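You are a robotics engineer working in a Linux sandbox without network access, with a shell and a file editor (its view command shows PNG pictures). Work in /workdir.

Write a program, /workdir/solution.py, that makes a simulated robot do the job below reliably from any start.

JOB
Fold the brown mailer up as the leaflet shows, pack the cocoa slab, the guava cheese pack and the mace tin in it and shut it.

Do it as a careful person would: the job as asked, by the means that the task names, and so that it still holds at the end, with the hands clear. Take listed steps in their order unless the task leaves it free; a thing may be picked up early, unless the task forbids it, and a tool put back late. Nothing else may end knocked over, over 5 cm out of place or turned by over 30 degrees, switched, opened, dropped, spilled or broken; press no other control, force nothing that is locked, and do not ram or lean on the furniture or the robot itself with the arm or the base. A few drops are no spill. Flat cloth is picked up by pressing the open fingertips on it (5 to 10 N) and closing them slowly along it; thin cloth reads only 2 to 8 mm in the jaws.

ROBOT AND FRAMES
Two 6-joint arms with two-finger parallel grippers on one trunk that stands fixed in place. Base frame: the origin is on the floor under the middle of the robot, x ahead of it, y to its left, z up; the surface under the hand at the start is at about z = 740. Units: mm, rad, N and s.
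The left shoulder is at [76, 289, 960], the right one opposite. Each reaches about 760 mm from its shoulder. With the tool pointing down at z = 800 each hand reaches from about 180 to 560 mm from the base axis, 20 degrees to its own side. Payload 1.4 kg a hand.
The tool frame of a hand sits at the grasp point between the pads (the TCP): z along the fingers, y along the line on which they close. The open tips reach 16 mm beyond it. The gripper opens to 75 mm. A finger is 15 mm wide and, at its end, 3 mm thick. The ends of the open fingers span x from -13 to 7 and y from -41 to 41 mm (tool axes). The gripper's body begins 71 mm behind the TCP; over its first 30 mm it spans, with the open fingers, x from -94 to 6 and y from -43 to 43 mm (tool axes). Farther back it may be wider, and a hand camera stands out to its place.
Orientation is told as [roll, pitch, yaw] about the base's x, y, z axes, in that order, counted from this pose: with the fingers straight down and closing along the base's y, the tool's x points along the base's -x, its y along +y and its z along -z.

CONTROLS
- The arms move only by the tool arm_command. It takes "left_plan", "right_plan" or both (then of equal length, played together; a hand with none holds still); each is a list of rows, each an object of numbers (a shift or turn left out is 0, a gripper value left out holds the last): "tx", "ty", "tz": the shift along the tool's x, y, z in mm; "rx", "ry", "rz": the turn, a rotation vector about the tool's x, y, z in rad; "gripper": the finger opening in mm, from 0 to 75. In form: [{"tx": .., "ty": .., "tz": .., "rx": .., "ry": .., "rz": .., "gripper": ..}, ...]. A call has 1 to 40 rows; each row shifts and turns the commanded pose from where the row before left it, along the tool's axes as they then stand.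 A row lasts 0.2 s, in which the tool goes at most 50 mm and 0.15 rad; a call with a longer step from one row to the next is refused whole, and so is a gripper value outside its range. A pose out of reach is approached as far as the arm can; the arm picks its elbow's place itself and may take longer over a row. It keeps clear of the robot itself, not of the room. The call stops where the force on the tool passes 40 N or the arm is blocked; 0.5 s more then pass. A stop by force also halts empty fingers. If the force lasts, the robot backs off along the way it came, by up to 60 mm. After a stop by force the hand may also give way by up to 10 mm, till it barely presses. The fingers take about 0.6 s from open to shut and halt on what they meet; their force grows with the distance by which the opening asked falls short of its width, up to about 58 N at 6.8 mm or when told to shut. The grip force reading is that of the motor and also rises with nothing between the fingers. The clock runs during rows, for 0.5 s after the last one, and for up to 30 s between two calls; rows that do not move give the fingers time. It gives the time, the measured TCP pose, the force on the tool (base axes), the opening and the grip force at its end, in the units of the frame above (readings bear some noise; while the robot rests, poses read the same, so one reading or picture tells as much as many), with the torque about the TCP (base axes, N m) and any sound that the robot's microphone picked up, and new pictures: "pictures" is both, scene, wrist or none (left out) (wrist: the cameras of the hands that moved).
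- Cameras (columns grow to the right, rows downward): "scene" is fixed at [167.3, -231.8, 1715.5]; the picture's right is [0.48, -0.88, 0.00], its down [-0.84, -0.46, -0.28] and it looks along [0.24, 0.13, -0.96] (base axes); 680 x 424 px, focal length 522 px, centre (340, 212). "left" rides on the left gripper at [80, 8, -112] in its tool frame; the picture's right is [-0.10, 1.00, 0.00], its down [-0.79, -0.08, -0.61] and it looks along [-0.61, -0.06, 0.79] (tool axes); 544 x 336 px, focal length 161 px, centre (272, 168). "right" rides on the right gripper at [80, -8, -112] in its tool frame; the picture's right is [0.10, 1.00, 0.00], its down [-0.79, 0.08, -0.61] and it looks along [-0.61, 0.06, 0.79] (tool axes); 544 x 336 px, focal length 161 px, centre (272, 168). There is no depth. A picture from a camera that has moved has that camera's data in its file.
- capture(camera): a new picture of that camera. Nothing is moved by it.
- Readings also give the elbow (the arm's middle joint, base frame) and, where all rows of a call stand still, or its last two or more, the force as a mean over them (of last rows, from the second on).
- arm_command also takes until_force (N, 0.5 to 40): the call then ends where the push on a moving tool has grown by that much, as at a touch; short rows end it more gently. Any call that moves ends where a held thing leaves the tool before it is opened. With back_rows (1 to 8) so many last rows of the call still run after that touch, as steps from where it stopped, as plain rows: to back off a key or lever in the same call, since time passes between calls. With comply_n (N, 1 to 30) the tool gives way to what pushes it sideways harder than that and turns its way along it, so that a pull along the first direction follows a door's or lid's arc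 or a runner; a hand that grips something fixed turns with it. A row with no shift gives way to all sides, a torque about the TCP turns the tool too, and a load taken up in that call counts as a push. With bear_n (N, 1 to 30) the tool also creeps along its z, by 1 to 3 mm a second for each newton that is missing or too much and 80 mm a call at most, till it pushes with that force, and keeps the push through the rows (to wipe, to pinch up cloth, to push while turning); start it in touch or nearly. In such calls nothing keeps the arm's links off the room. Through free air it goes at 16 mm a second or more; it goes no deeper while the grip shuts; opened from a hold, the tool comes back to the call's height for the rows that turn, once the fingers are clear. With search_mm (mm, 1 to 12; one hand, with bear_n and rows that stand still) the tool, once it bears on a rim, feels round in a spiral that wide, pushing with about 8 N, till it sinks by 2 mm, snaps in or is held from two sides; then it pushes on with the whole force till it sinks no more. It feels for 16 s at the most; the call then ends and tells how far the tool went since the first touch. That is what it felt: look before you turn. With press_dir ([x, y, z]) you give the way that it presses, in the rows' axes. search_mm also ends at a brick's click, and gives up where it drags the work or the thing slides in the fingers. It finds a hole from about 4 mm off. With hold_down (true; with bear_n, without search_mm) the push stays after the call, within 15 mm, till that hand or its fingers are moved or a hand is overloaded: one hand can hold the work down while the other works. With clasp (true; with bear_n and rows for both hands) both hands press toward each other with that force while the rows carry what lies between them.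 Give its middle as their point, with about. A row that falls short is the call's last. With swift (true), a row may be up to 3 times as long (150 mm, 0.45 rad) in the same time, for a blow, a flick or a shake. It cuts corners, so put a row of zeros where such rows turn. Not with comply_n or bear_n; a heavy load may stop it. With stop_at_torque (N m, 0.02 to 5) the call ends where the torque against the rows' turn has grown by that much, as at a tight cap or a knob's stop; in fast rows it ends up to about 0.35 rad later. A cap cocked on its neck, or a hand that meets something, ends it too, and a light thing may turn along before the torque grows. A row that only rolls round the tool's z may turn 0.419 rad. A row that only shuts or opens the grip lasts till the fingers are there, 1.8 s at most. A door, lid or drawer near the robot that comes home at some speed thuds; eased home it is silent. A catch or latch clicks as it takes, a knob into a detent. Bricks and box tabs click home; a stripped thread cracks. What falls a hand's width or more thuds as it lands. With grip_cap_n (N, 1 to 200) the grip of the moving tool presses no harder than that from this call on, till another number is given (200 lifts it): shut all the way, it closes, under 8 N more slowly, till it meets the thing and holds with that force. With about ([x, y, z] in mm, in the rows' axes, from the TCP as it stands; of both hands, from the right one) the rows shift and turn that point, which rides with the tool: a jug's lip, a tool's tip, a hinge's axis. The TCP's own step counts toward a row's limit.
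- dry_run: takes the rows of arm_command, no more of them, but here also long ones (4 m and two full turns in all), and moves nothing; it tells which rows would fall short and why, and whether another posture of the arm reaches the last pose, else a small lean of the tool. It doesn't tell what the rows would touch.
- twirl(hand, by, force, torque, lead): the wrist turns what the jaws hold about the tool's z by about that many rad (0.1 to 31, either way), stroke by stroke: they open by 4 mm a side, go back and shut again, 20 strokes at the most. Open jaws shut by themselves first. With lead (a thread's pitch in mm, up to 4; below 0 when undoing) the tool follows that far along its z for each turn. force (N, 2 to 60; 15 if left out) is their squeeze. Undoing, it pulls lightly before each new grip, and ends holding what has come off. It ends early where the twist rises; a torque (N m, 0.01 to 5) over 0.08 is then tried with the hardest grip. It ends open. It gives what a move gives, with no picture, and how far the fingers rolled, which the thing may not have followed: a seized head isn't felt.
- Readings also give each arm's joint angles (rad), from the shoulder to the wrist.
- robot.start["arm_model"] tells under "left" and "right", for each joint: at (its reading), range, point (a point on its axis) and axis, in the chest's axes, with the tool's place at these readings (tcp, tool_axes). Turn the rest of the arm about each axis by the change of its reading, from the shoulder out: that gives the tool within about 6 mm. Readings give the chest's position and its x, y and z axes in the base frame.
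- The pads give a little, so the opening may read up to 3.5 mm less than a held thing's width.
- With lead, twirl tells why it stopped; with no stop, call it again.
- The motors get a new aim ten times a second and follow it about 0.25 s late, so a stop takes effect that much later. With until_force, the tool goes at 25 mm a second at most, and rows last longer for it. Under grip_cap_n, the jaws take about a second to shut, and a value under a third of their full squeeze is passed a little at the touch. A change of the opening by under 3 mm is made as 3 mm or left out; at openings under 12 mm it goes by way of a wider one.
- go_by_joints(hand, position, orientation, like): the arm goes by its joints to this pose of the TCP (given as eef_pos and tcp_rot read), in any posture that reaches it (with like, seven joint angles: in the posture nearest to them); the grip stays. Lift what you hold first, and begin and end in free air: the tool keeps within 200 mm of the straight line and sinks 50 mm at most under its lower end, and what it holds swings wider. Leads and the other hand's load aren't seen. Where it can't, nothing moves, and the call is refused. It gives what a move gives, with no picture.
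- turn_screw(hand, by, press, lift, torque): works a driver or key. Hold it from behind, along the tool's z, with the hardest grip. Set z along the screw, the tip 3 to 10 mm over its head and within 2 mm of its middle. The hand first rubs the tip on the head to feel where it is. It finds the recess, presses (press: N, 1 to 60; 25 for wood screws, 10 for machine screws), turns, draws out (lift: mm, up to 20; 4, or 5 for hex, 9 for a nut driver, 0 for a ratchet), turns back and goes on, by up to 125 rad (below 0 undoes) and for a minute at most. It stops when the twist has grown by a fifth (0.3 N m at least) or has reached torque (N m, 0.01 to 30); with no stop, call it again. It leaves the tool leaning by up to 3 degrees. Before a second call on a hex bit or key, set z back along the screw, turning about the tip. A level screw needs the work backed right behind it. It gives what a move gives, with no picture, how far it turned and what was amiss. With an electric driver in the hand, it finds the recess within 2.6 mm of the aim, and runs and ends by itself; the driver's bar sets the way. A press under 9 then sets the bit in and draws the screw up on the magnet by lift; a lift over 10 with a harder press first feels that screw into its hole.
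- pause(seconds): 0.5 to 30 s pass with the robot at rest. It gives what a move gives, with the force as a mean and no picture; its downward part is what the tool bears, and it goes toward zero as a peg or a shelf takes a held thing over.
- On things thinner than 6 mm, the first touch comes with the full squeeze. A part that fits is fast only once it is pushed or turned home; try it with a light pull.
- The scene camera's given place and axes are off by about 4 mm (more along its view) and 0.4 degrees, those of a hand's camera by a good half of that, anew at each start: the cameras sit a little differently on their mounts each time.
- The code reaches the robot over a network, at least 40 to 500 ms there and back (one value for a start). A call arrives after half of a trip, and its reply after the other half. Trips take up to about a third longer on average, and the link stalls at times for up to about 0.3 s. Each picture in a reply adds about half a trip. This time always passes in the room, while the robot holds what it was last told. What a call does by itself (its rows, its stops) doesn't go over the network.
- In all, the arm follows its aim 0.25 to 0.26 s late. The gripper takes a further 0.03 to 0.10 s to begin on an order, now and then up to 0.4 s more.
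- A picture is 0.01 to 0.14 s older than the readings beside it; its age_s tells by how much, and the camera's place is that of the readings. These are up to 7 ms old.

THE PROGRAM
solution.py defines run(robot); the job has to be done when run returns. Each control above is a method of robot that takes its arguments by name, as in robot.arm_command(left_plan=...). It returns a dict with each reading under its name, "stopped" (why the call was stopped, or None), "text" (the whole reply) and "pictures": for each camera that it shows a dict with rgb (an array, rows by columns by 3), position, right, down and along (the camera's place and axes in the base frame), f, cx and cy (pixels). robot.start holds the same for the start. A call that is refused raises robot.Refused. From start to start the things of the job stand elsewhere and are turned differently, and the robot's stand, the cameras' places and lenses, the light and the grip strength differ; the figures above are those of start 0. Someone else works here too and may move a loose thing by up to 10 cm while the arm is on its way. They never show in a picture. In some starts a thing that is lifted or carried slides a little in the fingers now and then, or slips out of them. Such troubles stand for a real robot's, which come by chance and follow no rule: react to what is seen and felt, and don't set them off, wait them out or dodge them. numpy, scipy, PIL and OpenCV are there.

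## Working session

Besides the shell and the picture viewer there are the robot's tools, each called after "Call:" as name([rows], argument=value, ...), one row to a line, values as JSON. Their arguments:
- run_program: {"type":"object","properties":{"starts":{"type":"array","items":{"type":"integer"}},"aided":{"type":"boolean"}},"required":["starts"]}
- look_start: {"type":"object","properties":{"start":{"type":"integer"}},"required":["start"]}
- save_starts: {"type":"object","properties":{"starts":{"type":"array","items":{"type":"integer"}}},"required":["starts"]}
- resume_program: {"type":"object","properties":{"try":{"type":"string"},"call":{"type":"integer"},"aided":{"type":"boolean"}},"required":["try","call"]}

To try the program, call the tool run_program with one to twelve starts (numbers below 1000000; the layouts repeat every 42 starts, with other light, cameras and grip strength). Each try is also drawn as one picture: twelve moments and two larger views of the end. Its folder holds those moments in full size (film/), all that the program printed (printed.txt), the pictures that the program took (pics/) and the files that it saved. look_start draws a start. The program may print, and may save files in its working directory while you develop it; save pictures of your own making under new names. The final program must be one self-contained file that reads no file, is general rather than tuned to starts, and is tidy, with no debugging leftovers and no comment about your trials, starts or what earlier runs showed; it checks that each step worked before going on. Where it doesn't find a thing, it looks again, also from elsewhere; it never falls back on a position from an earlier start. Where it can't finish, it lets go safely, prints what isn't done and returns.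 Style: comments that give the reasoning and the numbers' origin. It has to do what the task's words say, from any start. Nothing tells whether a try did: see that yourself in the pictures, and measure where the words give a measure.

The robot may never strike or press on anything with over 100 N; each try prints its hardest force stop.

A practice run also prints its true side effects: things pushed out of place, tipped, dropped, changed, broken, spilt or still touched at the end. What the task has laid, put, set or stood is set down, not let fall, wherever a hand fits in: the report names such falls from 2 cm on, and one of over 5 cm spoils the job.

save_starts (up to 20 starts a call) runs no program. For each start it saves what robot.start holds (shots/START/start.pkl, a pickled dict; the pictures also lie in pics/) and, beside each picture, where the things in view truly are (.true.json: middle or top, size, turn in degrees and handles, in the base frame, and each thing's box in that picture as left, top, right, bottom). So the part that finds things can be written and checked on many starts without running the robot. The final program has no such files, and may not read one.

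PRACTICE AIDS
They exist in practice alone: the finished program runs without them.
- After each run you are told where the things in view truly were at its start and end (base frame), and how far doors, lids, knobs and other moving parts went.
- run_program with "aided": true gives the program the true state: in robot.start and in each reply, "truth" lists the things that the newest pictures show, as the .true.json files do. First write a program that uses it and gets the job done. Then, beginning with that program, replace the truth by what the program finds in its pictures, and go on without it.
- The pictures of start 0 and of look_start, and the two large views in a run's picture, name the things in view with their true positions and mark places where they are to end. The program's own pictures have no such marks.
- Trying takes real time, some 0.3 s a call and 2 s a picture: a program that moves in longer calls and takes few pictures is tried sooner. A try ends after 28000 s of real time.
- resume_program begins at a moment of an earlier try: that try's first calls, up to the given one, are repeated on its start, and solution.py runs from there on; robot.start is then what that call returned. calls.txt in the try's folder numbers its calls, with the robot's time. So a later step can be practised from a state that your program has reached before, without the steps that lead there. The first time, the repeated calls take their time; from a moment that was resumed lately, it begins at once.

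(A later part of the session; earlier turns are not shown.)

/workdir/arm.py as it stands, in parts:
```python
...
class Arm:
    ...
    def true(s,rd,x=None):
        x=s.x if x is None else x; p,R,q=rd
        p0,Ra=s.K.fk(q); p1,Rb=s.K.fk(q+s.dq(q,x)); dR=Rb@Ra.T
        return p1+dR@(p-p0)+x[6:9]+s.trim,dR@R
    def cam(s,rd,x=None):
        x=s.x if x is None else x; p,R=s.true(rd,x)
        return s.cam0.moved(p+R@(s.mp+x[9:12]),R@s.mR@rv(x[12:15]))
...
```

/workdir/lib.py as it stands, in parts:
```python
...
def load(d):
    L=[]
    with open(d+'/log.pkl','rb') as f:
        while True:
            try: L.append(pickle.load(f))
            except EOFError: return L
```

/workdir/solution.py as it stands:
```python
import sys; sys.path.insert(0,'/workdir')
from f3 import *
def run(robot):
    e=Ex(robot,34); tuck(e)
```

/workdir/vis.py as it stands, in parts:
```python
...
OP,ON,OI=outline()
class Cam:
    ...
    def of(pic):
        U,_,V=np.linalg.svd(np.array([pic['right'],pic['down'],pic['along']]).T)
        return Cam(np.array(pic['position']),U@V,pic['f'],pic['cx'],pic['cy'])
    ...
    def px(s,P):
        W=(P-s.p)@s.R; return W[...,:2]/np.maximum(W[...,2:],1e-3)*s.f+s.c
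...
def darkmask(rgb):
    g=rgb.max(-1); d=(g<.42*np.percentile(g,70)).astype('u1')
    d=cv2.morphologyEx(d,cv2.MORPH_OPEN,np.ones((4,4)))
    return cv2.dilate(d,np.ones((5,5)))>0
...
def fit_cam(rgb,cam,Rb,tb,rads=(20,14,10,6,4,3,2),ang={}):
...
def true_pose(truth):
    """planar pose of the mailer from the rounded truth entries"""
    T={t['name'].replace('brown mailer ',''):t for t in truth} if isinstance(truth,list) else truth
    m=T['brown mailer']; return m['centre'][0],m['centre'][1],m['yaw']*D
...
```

Call:
resume_program(try="070_start34", call=260, aided=true)

```text
start 34: the program ran to its end; ended at 714 s after 29 calls; force stops 0; side effects: none; picture: runs/072_start34/film.png
truly, at the start (base frame, mm): brown mailer middle [341.0, 49.0, 741.0], turned -81.0 degrees; cocoa slab middle [543.0, 255.0, 748.0], turned -61.0 degrees; brown mailer inside top [345.0, 50.0, 743.0], turned -81.0 degrees; guava cheese pack middle [552.0, 411.0, 748.0], turned -31.0 degrees; mace tin middle [595.0, -233.0, 748.0], turned -163.0 degrees; brown mailer right wall top middle [365.0, -101.0, 741.0], turned to -0.0 degrees (shut 90.0, open 0.0); brown mailer right outer wall middle [359.0, -65.0, 741.0], turned to -0.0 degrees (shut 90.0, open 0.0); brown mailer right front ear middle [276.0, -65.0, 741.0], turned to -0.0 degrees (shut 90.0, open 0.0); brown mailer right inner wall middle [370.0, -135.0, 741.0], turned to -0.0 degrees (shut 90.0, open 0.0); brown mailer right back ear middle [439.0, -39.0, 741.0], turned to 0.0 degrees (shut 90.0, open 0.0); brown mailer front wall middle [259.0, 36.0, 741.0], turned to 0.0 degrees (shut 90.0, open 0.0); brown mailer left inner wall middle [313.0, 234.0, 741.0], turned to -0.0 degrees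 (shut 90.0, open 0.0); brown mailer left wall top middle [318.0, 199.0, 741.0], turned to -0.0 degrees (shut 90.0, open 0.0); brown mailer left outer wall middle [324.0, 164.0, 741.0], turned to -0.0 degrees (shut 90.0, open 0.0); brown mailer back wall middle [425.0, 62.0, 741.0], turned to -0.0 degrees (shut 90.0, open 0.0); brown mailer left front ear middle [244.0, 138.0, 741.0], turned to -0.0 degrees (shut 90.0, open 0.0)
truly, at the end (base frame, mm): mace tin middle [361.0, -4.0, 783.0], turned -102.0 degrees; brown mailer right wall top middle [347.0, -78.0, 807.0], turned to 79.2 degrees (shut 90.0, open 0.0); brown mailer lid middle [361.0, 1.0, 804.0], turned to 91.5 degrees (shut 90.0, open 0.0); brown mailer right lid wing middle [351.0, -68.0, 781.0], turned to 95.3 degrees (shut 90.0, open 0.0); brown mailer right inner wall middle [348.0, -74.0, 776.0], turned to 100.1 degrees (shut 90.0, open 0.0); brown mailer right outer wall middle [347.0, -81.0, 774.0], turned to 89.7 degrees (shut 90.0, open 0.0); brown mailer front wall middle [310.0, 10.0, 774.0], turned to 89.2 degrees (shut 90.0, open 0.0); brown mailer tuck flap middle [313.0, 10.0, 773.0], turned to 88.1 degrees (shut 90.0, open 0.0); brown mailer back wall middle [411.0, -8.0, 774.0], turned to 91.2 degrees (shut 90.0, open 0.0); brown mailer left wall top middle [375.0, 80.0, 807.0], turned to 89.9 degrees (shut 90.0, open 0.0); brown mailer left lid wing middle [375.0, 70.0, 780.0], turned to 95.2 degrees (shut 90.0, open 0.0); brown mailer left inner wall middle [374.0, 76.0, 775.0], turned to 89.5 degrees (shut 90.0, open 0.0); brown mailer left outer wall middle [375.0, 83.0, 774.0], turned to 89.6 degrees (shut 90.0, open 0.0)
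truly, parts that move: brown mailer right wall top turns from 90 (shut) to 0 (open) degrees: -0 at the start, -0 to 79.2 on the way, 79.2 at the end; brown mailer right outer wall turns from 90 (shut) to 0 (open) degrees: -0 at the start, -0 to 89.7 on the way, 89.7 at the end; brown mailer right front ear turns from 90 (shut) to 0 (open) degrees: -0 at the start, -0 to -0 on the way, -0 at the end; brown mailer right inner wall turns from 90 (shut) to 0 (open) degrees: -0 at the start, -0 to 100.1 on the way, 100.1 at the end; brown mailer right back ear turns from 90 (shut) to 0 (open) degrees: 0 at the start, 0 to 0 on the way, 0 at the end; brown mailer front wall turns from 90 (shut) to 0 (open) degrees: 0 at the start, 0 to 89.5 on the way, 89.2 at the end; brown mailer left inner wall turns from 90 (shut) to 0 (open) degrees: -0 at the start, -0 to 89.5 on the way, 89.5 at the end; brown mailer left wall top turns from 90 (shut) to 0 (open) degrees: -0 at the start, -0 to 89.9 on the way, 89.9 at the end
0 innerL=90 wingL=95 | [386, 0, 741] -90  r[ 15.9 -14.5 129.1]F[-2.   1.1 -5.1]
     err [-0.9  4.3  3.9] bias [-6.2  1.9 -2.1]
l40 front=90 back=91 lid=28 flap=126 outerR=90 topR=79 innerR=100 wingR=95 outerL=90 topL=90 innerL=90 wingL=95 | [386, 0, 741] -90  r[ 11.7 -22.4 106.8]F[-1.8 -1.5 -5.9]
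     err [ 3.3 -8.4 -1.9] bias [ -1.7 -14.9  -9.4]
l50 front=90 back=91 lid=47 flap=121 outerR=90 topR=79 innerR=100 wingR=95 outerL=90 topL=90 innerL=90 wingL=95 | [385, 0, 741] -90  r[ 10.9 -36.7  89.4]F[-0.1 -2.8 -3.3]
     err [4.1 0.8 1.8] bias [  4.5 -17.8  -8.3]
r58 front=90 back=91 lid=58 flap=114 outerR=90 topR=79 innerR=100 wingR=95 outerL=90 topL=90 innerL=90 wingL=95 | [384, -1, 741] -91  r[17.5 -1.1 95.1]F[-0.9  0.5 -5.8]
     err [-2.5  7.9  0.9] bias [ 2.  -6.9 -9. ]
r67 front=90 back=91 lid=68 flap=110 outerR=90 topR=79 innerR=100 wingR=95 outerL=90 topL=90 innerL=90 wingL=95 | [388, 0, 741] -91  r[16.7  1.2 86. ]F[-1.3  2.  -6.4]
     err [-1.7  3.5  1.9] bias [-1.4  1.2 -5.7]
r71 front=89 back=91 lid=71 flap=104 outerR=90 topR=79 innerR=100 wingR=95 outerL=90 topL=90 innerL=90 wingL=95 | [388, 0, 741] -90  r[16.7  5.9 82.9]F[-1.3  1.3 -5.7]
     err [-1.7 -0.7  0.9] bias [-2.8  0.6 -5. ]
r74 front=89 back=91 lid=68 flap=105 outerR=90 topR=79 innerR=100 wingR=95 outerL=90 topL=90 innerL=90 wingL=95 | [388, 0, 741] -91  r[15.2  8.1 83.6]F[-1.4 -0.2 -5. ]
     err [-0.2 -7.7 -1.1] bias [-3.  -5.6 -5.9]
r83 front=89 back=91 lid=82 flap=97 outerR=90 topR=79 innerR=100 wingR=95 outerL=90 topL=90 innerL=90 wingL=95 | [367, 1, 741] -98  r[ 14.6 -15.6  71.8]F[-0.4 -1.7 -3.7]
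     err [0.4 3.3 3.9] bias [-1.9 -8.7 -1.3]
r88 front=89 back=91 lid=89 flap=91 outerR=90 topR=79 innerR=100 wingR=95 outerL=90 topL=90 innerL=90 wingL=95 | [361, 1, 741] -100  r[ 15.6 -22.4  66.9]F[-0.4 -1.2 -5.4]
     err [-0.6  4.5  3.3] bias [-2.4 -5.1  1.4]
None
r90 front=89 back=91 lid=92 flap=88 outerR=90 topR=79 innerR=100 wingR=95 outerL=90 topL=90 innerL=90 wingL=95 | [361, 1, 741] -100  r[ 16.9 -22.8  63.5]F[-0.3 -1.  -9. ]
     err [-1.9  4.8  4.3] bias [-3.9 -1.3  4.8]
None
held front=89 back=91 lid=92 flap=88 outerR=90 topR=79 innerR=100 wingR=95 outerL=90 topL=90 innerL=90 wingL=95 | [361, 1, 741] -100 
free front=89 back=91 lid=92 flap=88 outerR=90 topR=79 innerR=100 wingR=95 outerL=90 topL=90 innerL=90 wingL=95 | [361, 1, 741] -100 
later front=89 back=91 lid=92 flap=88 outerR=90 topR=79 innerR=100 wingR=95 outerL=90 topL=90 innerL=90 wingL=95 | [361, 1, 741] -100
```

View /workdir/runs/072_start34/film.png

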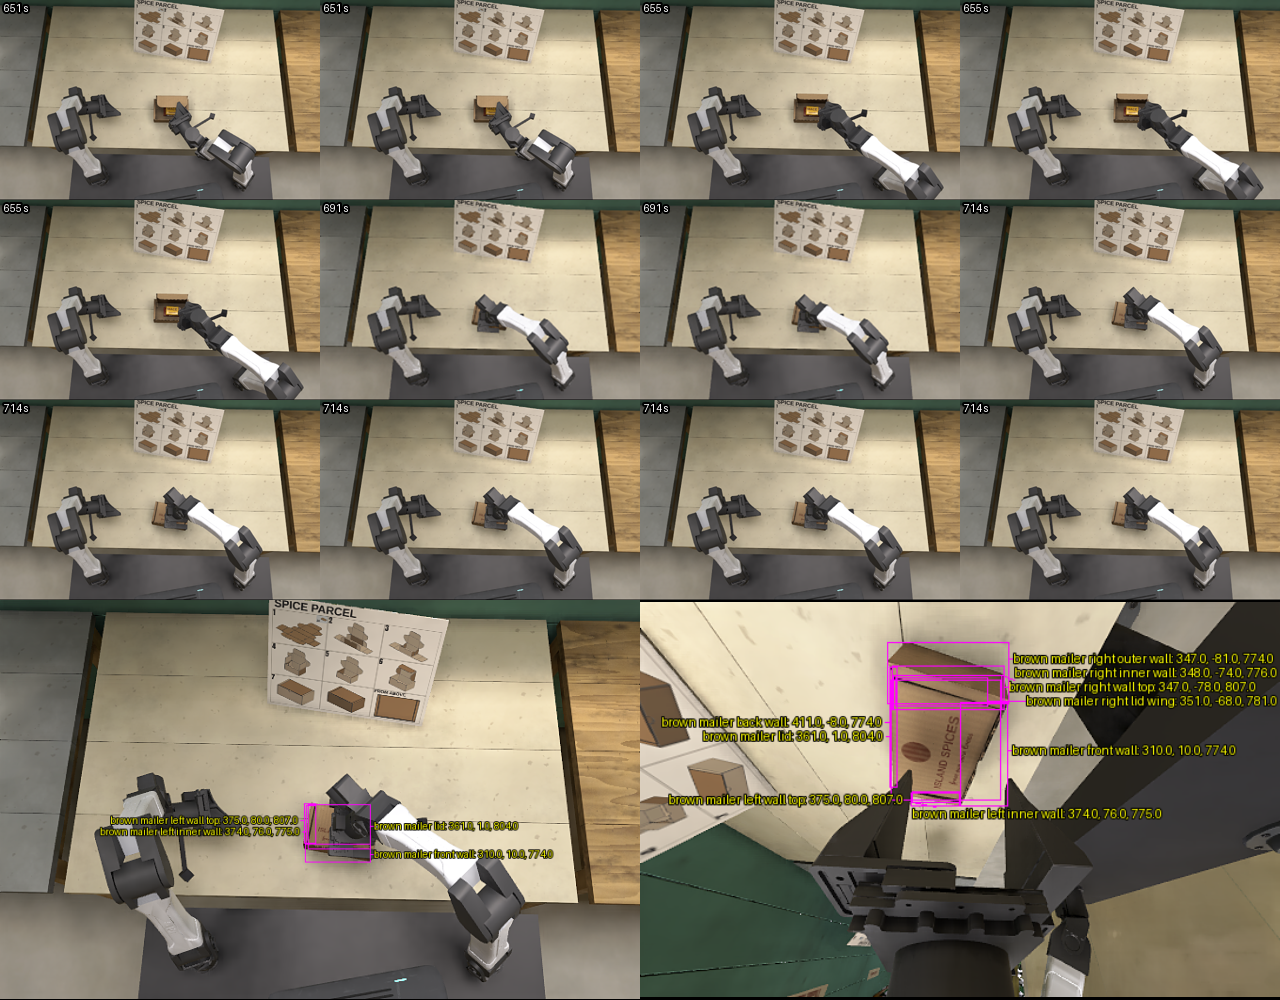

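```bash
cd /workdir; ls shots/0 shots/0/pics; cat tmp/mont.py; cat tmp/top.py; python3 tmp/mont.py tmp/m.png 7 0.3 $(for i in $(seq 0 41); do echo shots/$i/pics/*scene.png; done)
```

```text
shots/0:
pics
start.pkl

shots/0/pics:
000_left.json
000_left.png
000_left.true.json
000_right.json
000_right.png
000_right.true.json
000_scene.json
000_scene.png
000_scene.true.json
import sys
from PIL import Image, ImageDraw
def mont(files,out,cols,scale=1.0,labels=None):
    ims=[Image.open(f).convert('RGB') if isinstance(f,str) else f for f in files]
    w=int(max(i.width for i in ims)*scale);h=int(max(i.height for i in ims)*scale)
    rows=(len(ims)+cols-1)//cols
    M=Image.new('RGB',(w*cols,h*rows))
    for k,i in enumerate(ims):
        i=i.resize((int(i.width*scale),int(i.height*scale)),Image.LANCZOS)
        d=ImageDraw.Draw(i); d.text((3,3),str(labels[k]) if labels else (files[k][-28:] if isinstance(files[k],str) else str(k)),fill=(0,255,255))
        M.paste(i,((k%cols)*w,(k//cols)*h))
    M.save(out)
if __name__=='__main__':
    mont(sys.argv[4:],sys.argv[1],int(sys.argv[2]),float(sys.argv[3]))
import sys; sys.path.insert(0,'/workdir')
from vis import *
ims=[]
for s in map(int,sys.argv[1:]):
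    st=pickle.load(open(f'/workdir/shots/{s}/start.pkl','rb')); pic=st['pictures']['scene']; c=Cam.of(pic)
    X,Y=np.meshgrid(np.arange(900,50,-4.),np.arange(650,-650,-4.),indexing='ij'); x=c.px(np.stack([X,Y,0*X+740],-1))
    im=cv2.remap(pic['rgb'],x[...,0].astype('f4'),x[...,1].astype('f4'),cv2.INTER_LINEAR)
    for xx in(200,650,700): im[int((900-xx)/4),::3]=(0,255,255)
    for yy in(-400,0,400): im[::3,int((650-yy)/4)]=(0,255,255)
    cv2.putText(im,str(s),(3,14),0,.5,(255,255,0),2); ims.append(im)
while len(ims)%6: ims.append(ims[0]*0)
cv2.imwrite('/workdir/tmp/m.png',np.vstack([np.hstack(ims[i:i+6]) for i in range(0,len(ims),6)])[...,::-1])
```

View /workdir/tmp/m.png

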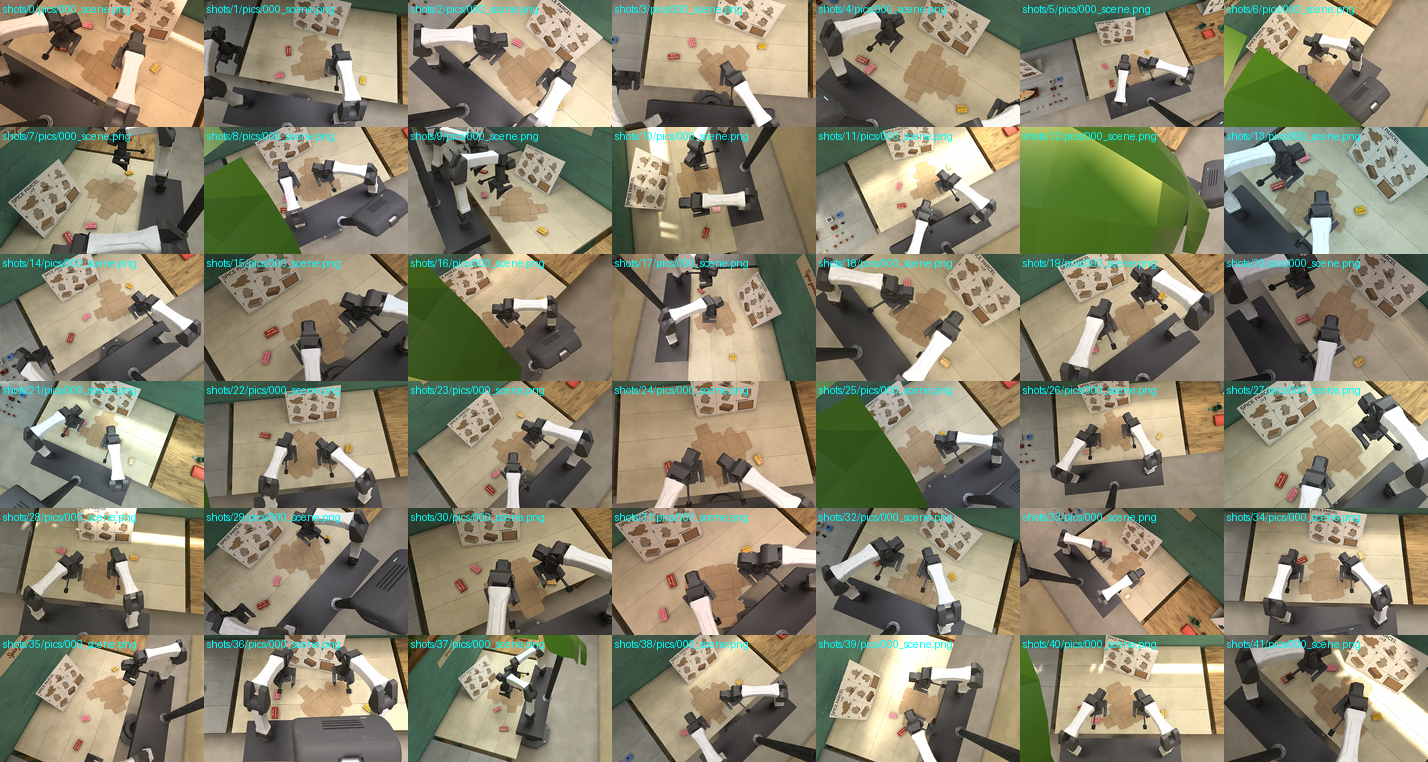

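```bash
cd /workdir; python3 tmp/mont.py tmp/m.png 6 0.42 $(for i in 0 3 7 9 11 12 13 20 21 24 27 28 30 31 33 37 39 41; do echo shots/$i/pics/*left.png shots/$i/pics/*right.png; done)
```

```text
(no output)
```

View /workdir/tmp/m.png

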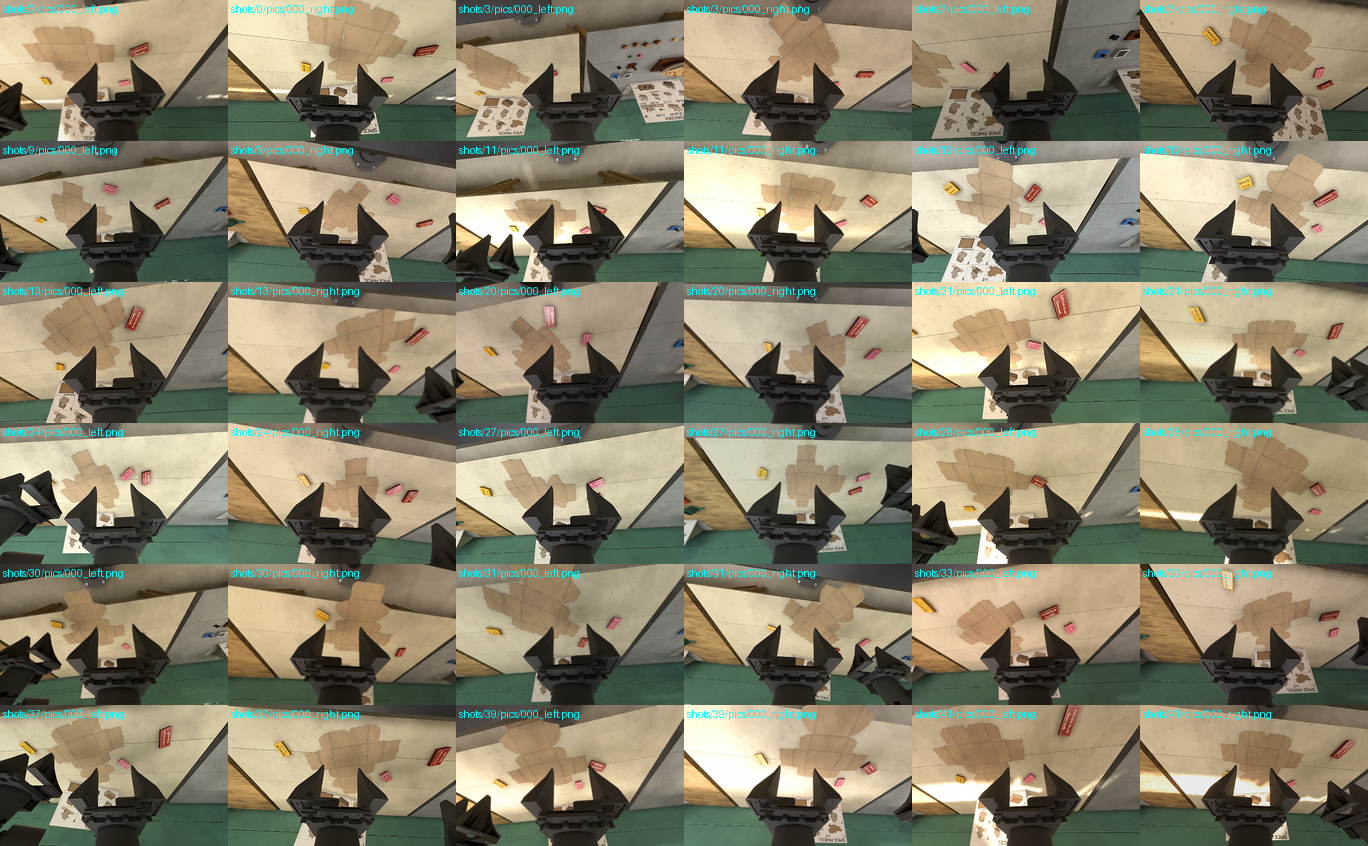

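```bash
cd /workdir; ls runs/060_start34/pics | grep png | tr '\n' ' '; echo; ls runs/066_start34/pics | grep png | tr '\n' ' '; echo; ls runs/065_start34/pics | grep png | tr '\n' ' '; echo;  ls runs/070_start34/pics | grep png | tr '\n' ' '; du -sh runs; df -h . | tail -1
```

```text
106_left.png 106_scene.png 109_right.png 110_right.png 112_right.png 113_right.png 114_right.png 116_right.png 120_right.png 120_scene.png 121_right.png 122_right.png 124_right.png 125_right.png 126_right.png 127_right.png 132_right.png 132_scene.png 134_right.png 135_right.png 136_left.png 136_scene.png 138_left.png 138_scene.png 139_right.png 140_right.png 141_right.png 142_right.png 143_right.png 144_right.png 145_right.png 147_right.png 148_right.png 
216_left.png 219_left.png 220_left.png 221_left.png 222_left.png 223_left.png 224_left.png 225_left.png 226_left.png 227_left.png 228_left.png 229_left.png 230_left.png 231_left.png 233_left.png 234_left.png 235_left.png 236_left.png 237_left.png 238_left.png 239_left.png 239_scene.png 
177_right.png 182_right.png 183_left.png 184_left.png 186_left.png 187_left.png 188_left.png 189_left.png 193_left.png 193_scene.png 195_left.png 196_left.png 198_left.png 199_left.png 200_left.png 201_left.png 205_left.png 205_scene.png 207_left.png 208_left.png 209_right.png 209_scene.png 211_right.png 211_scene.png 212_left.png 213_left.png 214_left.png 215_left.png 216_left.png 217_left.png 218_left.png 219_left.png 220_left.png 221_left.png 222_left.png 223_left.png 224_left.png 
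301_right.png 302_left.png 303_left.png 304_left.png 305_left.png 306_left.png 307_left.png 310_left.png 310_scene.png 315_right.png 316_right.png 316_scene.png 318_right.png 318_scene.png 319_right.png 320_right.png 321_right.png 323_right.png 324_right.png 325_right.png 326_right.png 327_right.png 328_right.png 330_right.png 333_right.png 334_scene.png 1.2G	runs
/dev/vda        252G  2.7G   79G   4% /
```

```bash
cd /workdir; python3 tmp/mont.py tmp/m.png 3 0.9 runs/060_start34/pics/{106_left,109_right,120_right,132_right,134_right,135_right}.png runs/065_start34/pics/{183_left,205_left,207_left}.png runs/070_start34/pics/{302_left,310_left,318_right}.png
```

```text
(no output)
```

View /workdir/tmp/m.png

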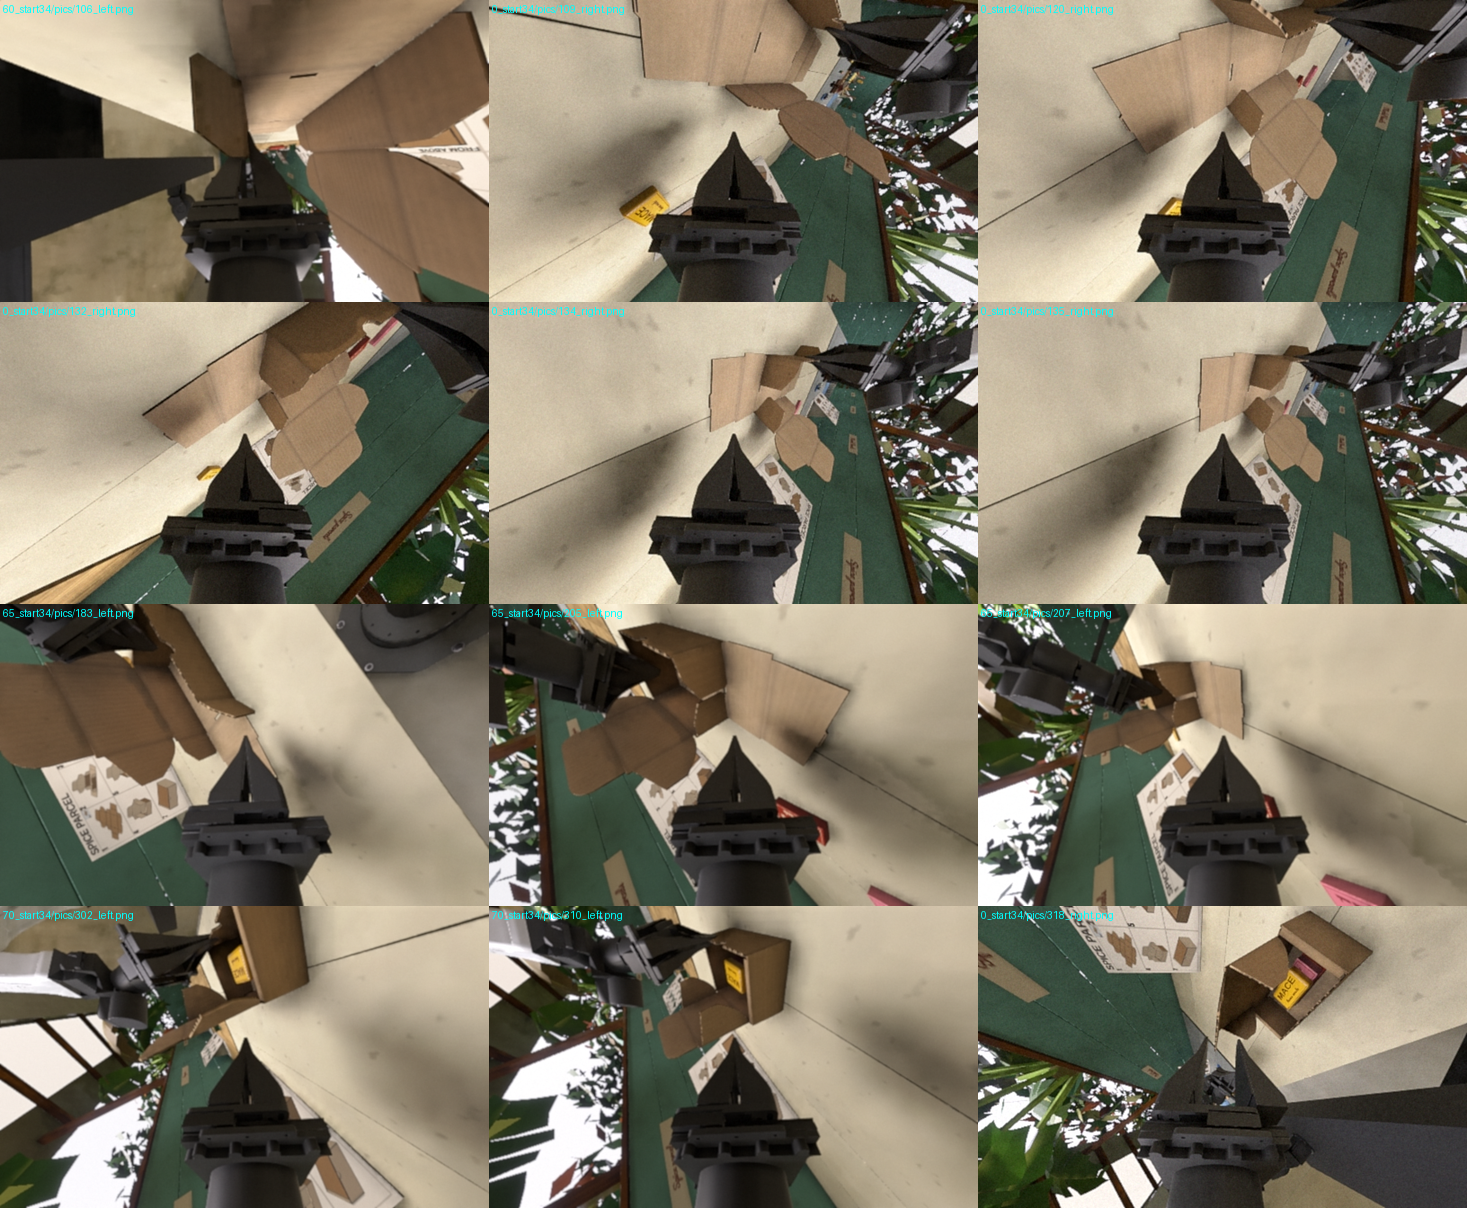

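```bash
cd /workdir; python3 - <<'E'
import json
T=json.load(open('shots/3/pics/000_scene.true.json'))
T=T if isinstance(T,list) else T.get('things',T)
print([t['name'] for t in T]); print([t for t in T if 'mailer' not in t['name']])
E
grep -h dragged runs/*/printed.txt | head; grep -n "drag(" runs/*/solution.py 2>/dev/null | head -5; ls runs/020_start34; cat tmp/cal2.py | head -40; cat opt.py
```

```text
['brown mailer', 'cocoa slab', 'brown mailer inside', 'guava cheese pack', 'mace tin', 'brown mailer right outer wall', 'brown mailer right wall top', 'brown mailer right front ear', 'brown mailer right inner wall', 'brown mailer right back ear', 'brown mailer front wall', 'brown mailer back wall', 'brown mailer right lid wing', 'brown mailer lid', 'brown mailer left front ear', 'brown mailer left outer wall']
[{'name': 'cocoa slab', 'centre': [492.0, 321.0, 748.0], 'size': [85.0, 45.0, 16.0], 'yaw': 96.0, 'tilt': 0, 'foot_top_z': [740.0, 756.0], 'box': [186, 178, 225, 199]}, {'name': 'guava cheese pack', 'centre': [613.0, 189.0, 748.0], 'size': [70.0, 42.0, 16.0], 'yaw': 21.0, 'tilt': 0, 'foot_top_z': [740.0, 756.0], 'box': [254, 125, 279, 159]}, {'name': 'mace tin', 'centre': [626.0, -364.0, 748.0], 'size': [62.0, 44.0, 16.0], 'yaw': -76.0, 'tilt': 0, 'foot_top_z': [740.0, 756.0], 'box': [485, 143, 515, 166]}]
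dragged  | [356, 23, 742] -83 
dragged  | [365, 11, 742] -87 
dragged  | [365, 11, 742] -87 
runs/018_start34/solution.py:5:    drag(e,370,0,-90); e.save()
runs/019_start34/solution.py:5:    drag(e,370,0,-90); e.save()
runs/020_start34/solution.py:5:    drag(e,370,0,-90); e.save()
calls.txt
film
film.png
log.pkl
log.txt
pics
printed.txt
solution.py
state7.pkl
import sys; sys.path.insert(0,'/workdir')
from vis import *
from scipy.optimize import least_squares
np.set_printoptions(precision=2,suppress=True,linewidth=200)
out=pickle.load(open('tmp/cal1.pkl','rb'))
def grav(K,q):
    p,R,P,X=K.fk(q,True)
    # point masses: upper arm, forearm, wrist, hand
    M=[(1,1.2,(P[1]+P[2])/2),(2,1.0,(P[2]+P[3])/2),(3,.45,P[3]),(4,.4,P[4]),(5,.7,p+R@A(-44,0,-90))]
    t=np.zeros(6)
    for last,m,c in M:
        for i in range(last+1): t[i]+=X[i]@np.cross((c-P[i])/1000,A(0,0,-9.81*m))
    return t
acc={}
for run in ['runs/009_start34','runs/009_start13']:
  L=load(run)
  for h in('left','right'):
    K=Kin(L[0]['arm_model'][h]); S=[v for k,v in out.items() if k[:2]==(run,h) and len(v[3]['r'])>80]
    Q=[]
    for d,c0,c,info,Rb,tb in S:
        p,R=np.array(d[h+'_eef_pos']),rpy(d[h+'_tcp_rot']); q=np.array(d[h+'_joint angles'])[[0,1,3,4,5,6]]
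        Q.append((q,p,R,grav(K,q)))
    def pred(x,k,mode):
        q,p,R,g=Q[k]; c0=S[k][1]
        dq=x[:6]*.01+(x[15:21]*.01*g if mode>0 else 0)+(x[21:27]*.01*np.tanh(g/.1) if mode>1 else 0)
        p0,Ra=K.fk(q); p1,Rb_=K.fk(q+dq); dR=Rb_@Ra.T
        R1=dR@c0.R; return c0.moved(p1+dR@(c0.p-p0)+R1@x[6:9],R1@rv(x[9:12]*.01))
    for mode in(0,1,2):
        def res(x):
            r=[]
            for k,(d,c0,c,info,Rb,tb) in enumerate(S):
                cc=pred(x,k,mode); Pw=info['P'][::3]@(Rz(x[14]*.01)@Rb).T+tb+A(x[12],x[13],0)
                r.append(((cc.px(Pw)-info['x'][::3])*info['n'][::3]).sum(1))
            return np.r_[np.concatenate(r),x/np.r_[[4]*6,[1.5]*3,[.3]*3,.4,.4,.5,[1]*6,[1]*6]*2]
        f=least_squares(res,np.zeros(27),loss='soft_l1'); x=f.x; E=[]
        for k,(d,c0,c,info,Rb,tb) in enumerate(S):
            cc=pred(x,k,mode); t=c0.R.T@(Q[k][1]+Q[k][2]@A(0,0,16)-c0.p)
            a=c.p+c.R@t; a=Rz(x[14]*.01)@(a-tb)+tb+A(x[12],x[13],0)
            E.append(np.r_[a-(cc.p+cc.R@t),lg(Rz(x[14]*.01)@c.R@cc.R.T)/D])
        E=np.array(E)
from geo import *
from scipy.optimize import minimize
GR={}
for n,v in PAN.items():
    p=np.array(v[3],float); lo=p.min(0)-40; sh=(p.max(0)+40-lo).astype(int)+1
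    g=np.stack(np.meshgrid(np.arange(sh[0]),np.arange(sh[1]),indexing='ij'),-1).reshape(-1,2)+lo
    GR[n]=(lo,poly_d(g,p).reshape(sh))
def dists(P,ang,skip=(),sides={},M=None):
    d=P[:,2].copy(); who=np.full(len(P),-1)
    for k,(n,(R,t)) in enumerate(frames(ang).items()):
        if n in skip: continue
        Q=(P-t)@R; lo,G=GR[n]; ij=np.clip(np.rint(Q[:,:2]-lo).astype(int),0,np.array(G.shape)-1)
        e=np.hypot(G[ij[:,0],ij[:,1]],np.maximum(np.abs(Q[:,2])-1.4,0))
        if n in sides: e=np.where((G[ij[:,0],ij[:,1]]<2)&M,np.clip(Q[:,2]*sides[n]-1.4,-40,None),e)
        who[e<d]=k; d=np.minimum(d,e)
    return d,who
def score(h,w,gap,ang,c0=C0,skip=(),near=40,other=None,verbose=False,sides={}):
    side=1 if h=='left' else -1; P,T=cloud(w,gap,side); d,who=dists(P,ang,skip,sides,np.linalg.norm(P-w.p,axis=1)<100)
    s=np.linalg.norm(P-w.p,axis=1); m=s>10; c=d[m]/np.minimum(1,s[m]/near); i=c.argmin()
    a=ARM[h]; R=B0@w.R; cm,q,e,mg=a.solve(c0+B0@w.p-R@w.off,R,B0@w.F,w.off,q0=a.K.at)
    HP=HAND@cm[1].T+cm[0]; ko=np.maximum(HP[:,0]-177,HP[:,2]-870).min()
    sc=dict(clear=c[i],joint=mg*100-e*3,keep=ko)
    if other is not None:
        from scipy.spatial import cKDTree
        sc['other']=cKDTree(other).query(P[::3])[0].min()/3
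    if verbose: return {k:round(float(v)) for k,v in sc.items()},(NAMES+['table'])[who[m][i]],str(T[m][i])
    return min(sc.values())
def search(f,x0,sig,n=300,seed=0,rounds=5):
    rg=np.random.default_rng(seed); x=np.array(x0,float); sig=np.array(sig,float); best=(f(x),x)
    for r in range(rounds):
        X=x+rg.normal(size=(n,len(x)))*sig; S=np.array([f(y) for y in X]); o=np.argsort(-S)
        if S[o[0]]>best[0]: best=(S[o[0]],X[o[0]])
        x=best[1]; sig=sig*.55; n=max(60,n//2)
    return best

def cmdcloud(h,w,gap,c0=C0):
    a=ARM[h]; R=B0@w.R; cm,q,e,mg=a.solve(c0+B0@w.p-R@w.off,R,B0@w.F,w.off,q0=a.K.at)
    P=cloud(W(cm[0],cm[1],(0,0,0)),gap,1 if h=='left' else -1)[0]
    J=a.K.fk(a.K.ik(*cm,q)[0],True)[2]; fa=np.linspace(J[2],J[3],12)
    return np.r_[P,np.concatenate([fa+35*d for d in np.r_[np.eye(3),-np.eye(3)]])]
def apart(wl,gl,wr,gr):
    from scipy.spatial import cKDTree
    return round(cKDTree(cmdcloud('left',wl,gl)).query(cmdcloud('right',wr,gr)[::2])[0].min()),round(cKDTree(cloud(wl,gl,1)[0]).query(cloud(wr,gr,-1)[0][::2])[0].min())
```

```bash
cd /workdir; cat > tmp/col.py <<'E'
import sys; sys.path.insert(0,'/workdir')
from arm import *
import json
def truth(s):
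    T={}
    for c in('scene','left','right'):
        for t in json.load(open(f'/workdir/shots/{s}/pics/000_{c}.true.json')): T[t['name'].replace('brown mailer ','')]=t
    return T
for s in range(42):
    st=pickle.load(open(f'/workdir/shots/{s}/start.pkl','rb')); T=truth(s)
    if 'brown mailer' not in T: continue
    x,y,a=true_pose(T); B=Rz(a); c0=A(x,y,740); o=[]
    for h in('left','right'):
        pic=st['pictures'][h]; cam,info=fit_cam(pic['rgb'],Cam.of(pic),B,c0)
        if len(info['r'])<80: continue
        L=np.log(cv2.GaussianBlur(pic['rgb'].astype('f4'),(0,0),1)+6); dm=darkmask(pic['rgb'])
        def get(P):
            q=np.round(cam.px(P)).astype(int); ok=(q>=0).all(1)&(q<[544,336]).all(1); q=q[ok]; q=q[~dm[q[:,1],q[:,0]]]; v=L[q[:,1],q[:,0]]; return np.c_[v[:,1],v[:,0]-v[:,1],v[:,2]-v[:,1]]
        C=get((OP-ON*12)@B.T+c0); P=(OP+ON*12)@B.T+c0; Tb=get(P[P[:,0]>260]); m=np.median(Tb,0); k=np.median(C,0)-m
        t=f"{h[0]} T{np.round(m*100).astype(int)} C{np.round(k*100).astype(int)}"
        for n in('cocoa slab','guava cheese pack','mace tin'):
            if n in T:
                g=np.stack(np.meshgrid(np.linspace(-12,12,5),np.linspace(-12,12,5),[8]),-1).reshape(-1,3)+T[n]['centre']; v=get(g)
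                if len(v)>20: t+=f" {n[0]}{np.round((np.median(v,0)-m)*100).astype(int)}"
        o.append(t)
    if s%2 or s in(0,12,20): print(s,' | '.join(o))
E
python3 tmp/col.py
```

```text
Traceback (most recent call last):
  File "/workdir/tmp/col.py", line 10, in <module>
    st=pickle.load(open(f'/workdir/shots/{s}/start.pkl','rb')); T=truth(s)
                                                                  ~~~~~^^^
  File "/workdir/tmp/col.py", line 7, in truth
    for t in json.load(open(f'/workdir/shots/{s}/pics/000_{c}.true.json')): T[t['name'].replace('brown mailer ','')]=t
                                                                              ~^^^^^^^^
TypeError: string indices must be integers, not 'str'
```

```bash
cd /workdir; sed -i "s/for t in json.load(open(f'\/workdir\/shots\/{s}\/pics\/000_{c}.true.json')):/for t in json.load(open(f'\/workdir\/shots\/{s}\/pics\/000_{c}.true.json'))['things']:/" tmp/col.py; python3 tmp/col.py
```

```text
0 l T[529  11 -22] C[-22  10  -8] c[-68  37  -6] g[-45  45  24] m[-11  16 -99] | r T[532   7 -19] C[-22  10  -9] c[-107   59  -12] g[-49  50  24] m[ -16   16 -103]
1 l T[543   7 -15] C[-23  10  -8] g[-35  37  22] | r T[529  11 -21] C[-23  10  -9] c[-86  64 -11] g[-42  48  24] m[ -3   8 -93]
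3 l T[527   9 -19] C[-23   9  -8] m[-13  17 -90] | r T[522  12 -18] C[-26  10  -9] c[-59  48  -7]
5 l T[518   9 -17] C[-24  10  -8] c[-57  43   4] g[-38  47  24] m[  -7   19 -107] | r T[526   7 -17] C[-29  10  -9] c[-47  34   6] g[-45  48  24]
7 l T[509   8 -19] C[-22   9  -9] g[-42  49  24] | r T[510  11 -21] C[-25  10  -9] g[-47  52  24] m[ -8  19 -73]
9 l T[523   6 -15] C[-24  10  -9] c[-76  53  -8] g[-59  50  24] m[  -7   19 -114] | r T[526  10 -17] C[-19  10  -9] c[-56  45  -2] g[-56  50  24] m[-10  18 -86]
11 l T[545   7 -17] C[-26  10 -10] g[-40  41  21] m[  4  -2 -44] | r T[545   7 -19] C[-19  10 -11] c[-70  48  -2] g[-44  44  21] m[  7  -5 -19]
12 l T[540   4 -12] C[-21  10  -8] c[-107   71  -11] m[-19  17 -64] | r T[537   6 -15] C[-22  10  -9] c[-80  56  -2] g[-36  45  23] m[ -9  12 -55]
13 l T[518   9 -20] C[-21  10  -9] c[-80  57  -1] m[  -7   19 -114] | r T[519  10 -20] C[-22   9  -9] c[-60  43  -2] g[-33  44  23] m[  -5   16 -115]
15 l T[527  10 -21] C[-21  10  -9] g[-40  48  23] m[  0  16 -97] | r T[519  10 -22] C[-24  10  -9] g[-44  49  23] m[  8   9 -38]
17 l T[528   7 -14] C[-18  10  -8] c[-46  34   4] g[-37  47  25] m[ -1  14 -93] | r T[524   6 -11] C[-17   9  -8] c[-56  42   1] g[-38  46  24] m[  -3   14 -106]
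19 l T[529   8 -17] C[-24  10  -9] c[-69  44   4] g[-45  48  23] m[-13  19 -78] | r T[526   7 -17] C[-24  10  -9] c[-70  42   4] g[-45  45  23] m[ -6  17 -82]
20 l T[511  10 -16] C[-24  11  -9] c[ 4 14 14] g[-50  45  22] m[  -6   21 -115] | r T[517   6 -13] C[-21  10  -9] c[-65  52  -3] g[-62  52  22] m[  3  16 -47]
21 l T[541  10 -21] C[-25  10 -10] c[-92  62   0] g[-47  45  22] | r T[525   7 -20] C[-25  10 -10] c[-67  47  -6] g[-48  48  22] m[-11  16 -73]
23 l T[526  10 -18] C[-25  10  -9] c[-63  48  -6] m[ -13   17 -103] | r T[525   9 -17] C[-26  10 -10] g[-32  34  21]
25 l T[515   5 -10] C[-22   9  -8] c[-58  53  -7] m[  -7   20 -110] | r T[515   6 -11] C[-23  10  -9] c[-79  58  -9] g[-43  49  23]
27 l T[540   4 -15] C[-26  10  -8] g[-44  41  21] m[-15  16 -80] | r T[527   1 -14] C[-24  10  -8] c[-65  49  -6] g[-33  33  21] m[ -7  11 -72]
29 l T[517  14 -14] C[-22   9  -8] c[-58  37  -3] g[-19  33  23] | r T[526   7 -12] C[-22  10  -9] g[-27  38  23] m[ -7  18 -66]
31 l T[512   5 -17] C[-27  10  -9] c[-61  50  -7] g[-46  50  23] m[  0  18 -72] | r T[523   7 -19] C[-25  10  -9] g[-47  50  22] m[  7  13 -42]
33 l T[525  15 -20] C[-22  10  -9] c[-67  37   1] g[-44  48  24] m[ -8  16 -91] | r T[514  12 -17] C[-23  10  -9] c[-84  48  -6] g[-52  49  23] m[25 -5 -1]
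35 l T[545   9 -18] C[-21  10  -7] c[-62  45  -6] | r T[519  12 -19] C[-22  10  -8] c[-63  46  -8] g[-38  45  23] m[ -4   9 -67]
37 l T[523   6 -20] C[-23  10  -9] c[-82  59  -2] g[-38  38  22] m[-10  17 -96] | r T[527   8 -21] C[-27  10  -8] c[-107   71  -11] g[-65  49  22] m[-13  13 -74]
39 l T[526  10 -20] C[-31  10  -9] c[-37  28   6] g[-30  41  22] m[  9   7 -47] | r T[532   8 -15] C[-29  10  -9] c[-59  40   4] g[-28  40  22] m[ 15  -2 -17]
41 l T[515  13 -22] C[-27  10 -10] c[-61  37   2] g[-45  49  22] m[ -9  20 -90] | r T[511  12 -21] C[-24  11 -10] c[-58  40   6]
```

```bash
cd /workdir; cat > tmp/chr.py <<'E'
import cv2,numpy as np,sys
rows=[]
for f in sys.argv[1:]:
    im=cv2.imread(f); L=np.log(cv2.GaussianBlur(im.astype('f4'),(0,0),.9)+6); b,g,r=L[...,0],L[...,1],L[...,2]
    m=(g>np.percentile(g,65))&(im.max(-1)<250)
    o=[im]
    for c,k in((r-g,.2),(g-b,.2)):
        c=c-np.median(c[m]); o.append(cv2.applyColorMap(np.clip(85+c/k*170,0,255).astype('u1'),cv2.COLORMAP_TURBO))
    rows.append(cv2.resize(np.hstack(o),None,fx=.45,fy=.45,interpolation=cv2.INTER_AREA))
n=len(rows)//2
cv2.imwrite('tmp/m.png',np.hstack([np.vstack(rows[:n]),np.vstack(rows[n:2*n])]))
E
python3 tmp/chr.py runs/060_start34/pics/{109_right,132_right}.png runs/065_start34/pics/{183_left,205_left}.png runs/070_start34/pics/{310_left,318_right}.png shots/{11/pics/000_right,39/pics/000_left,41/pics/000_left,33/pics/000_right,20/pics/000_left,9/pics/000_left}.png
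python3 - <<'E'
import json,glob
print({t['foot_top_z'][0] for f in glob.glob('/workdir/shots/*/pics/*.true.json') for t in json.load(open(f))['things'] if t['name']=='mace tin'},{(t['name'],*t['size']) for f in glob.glob('/workdir/shots/*/pics/*.true.json') for t in json.load(open(f))['things'] if 'mailer' not in t['name']})
E
```

```text
{740.0} {('mace tin', 62.0, 44.0, 16.0), ('cocoa slab', 85.0, 45.0, 16.0), ('guava cheese pack', 70.0, 42.0, 16.0)}
```

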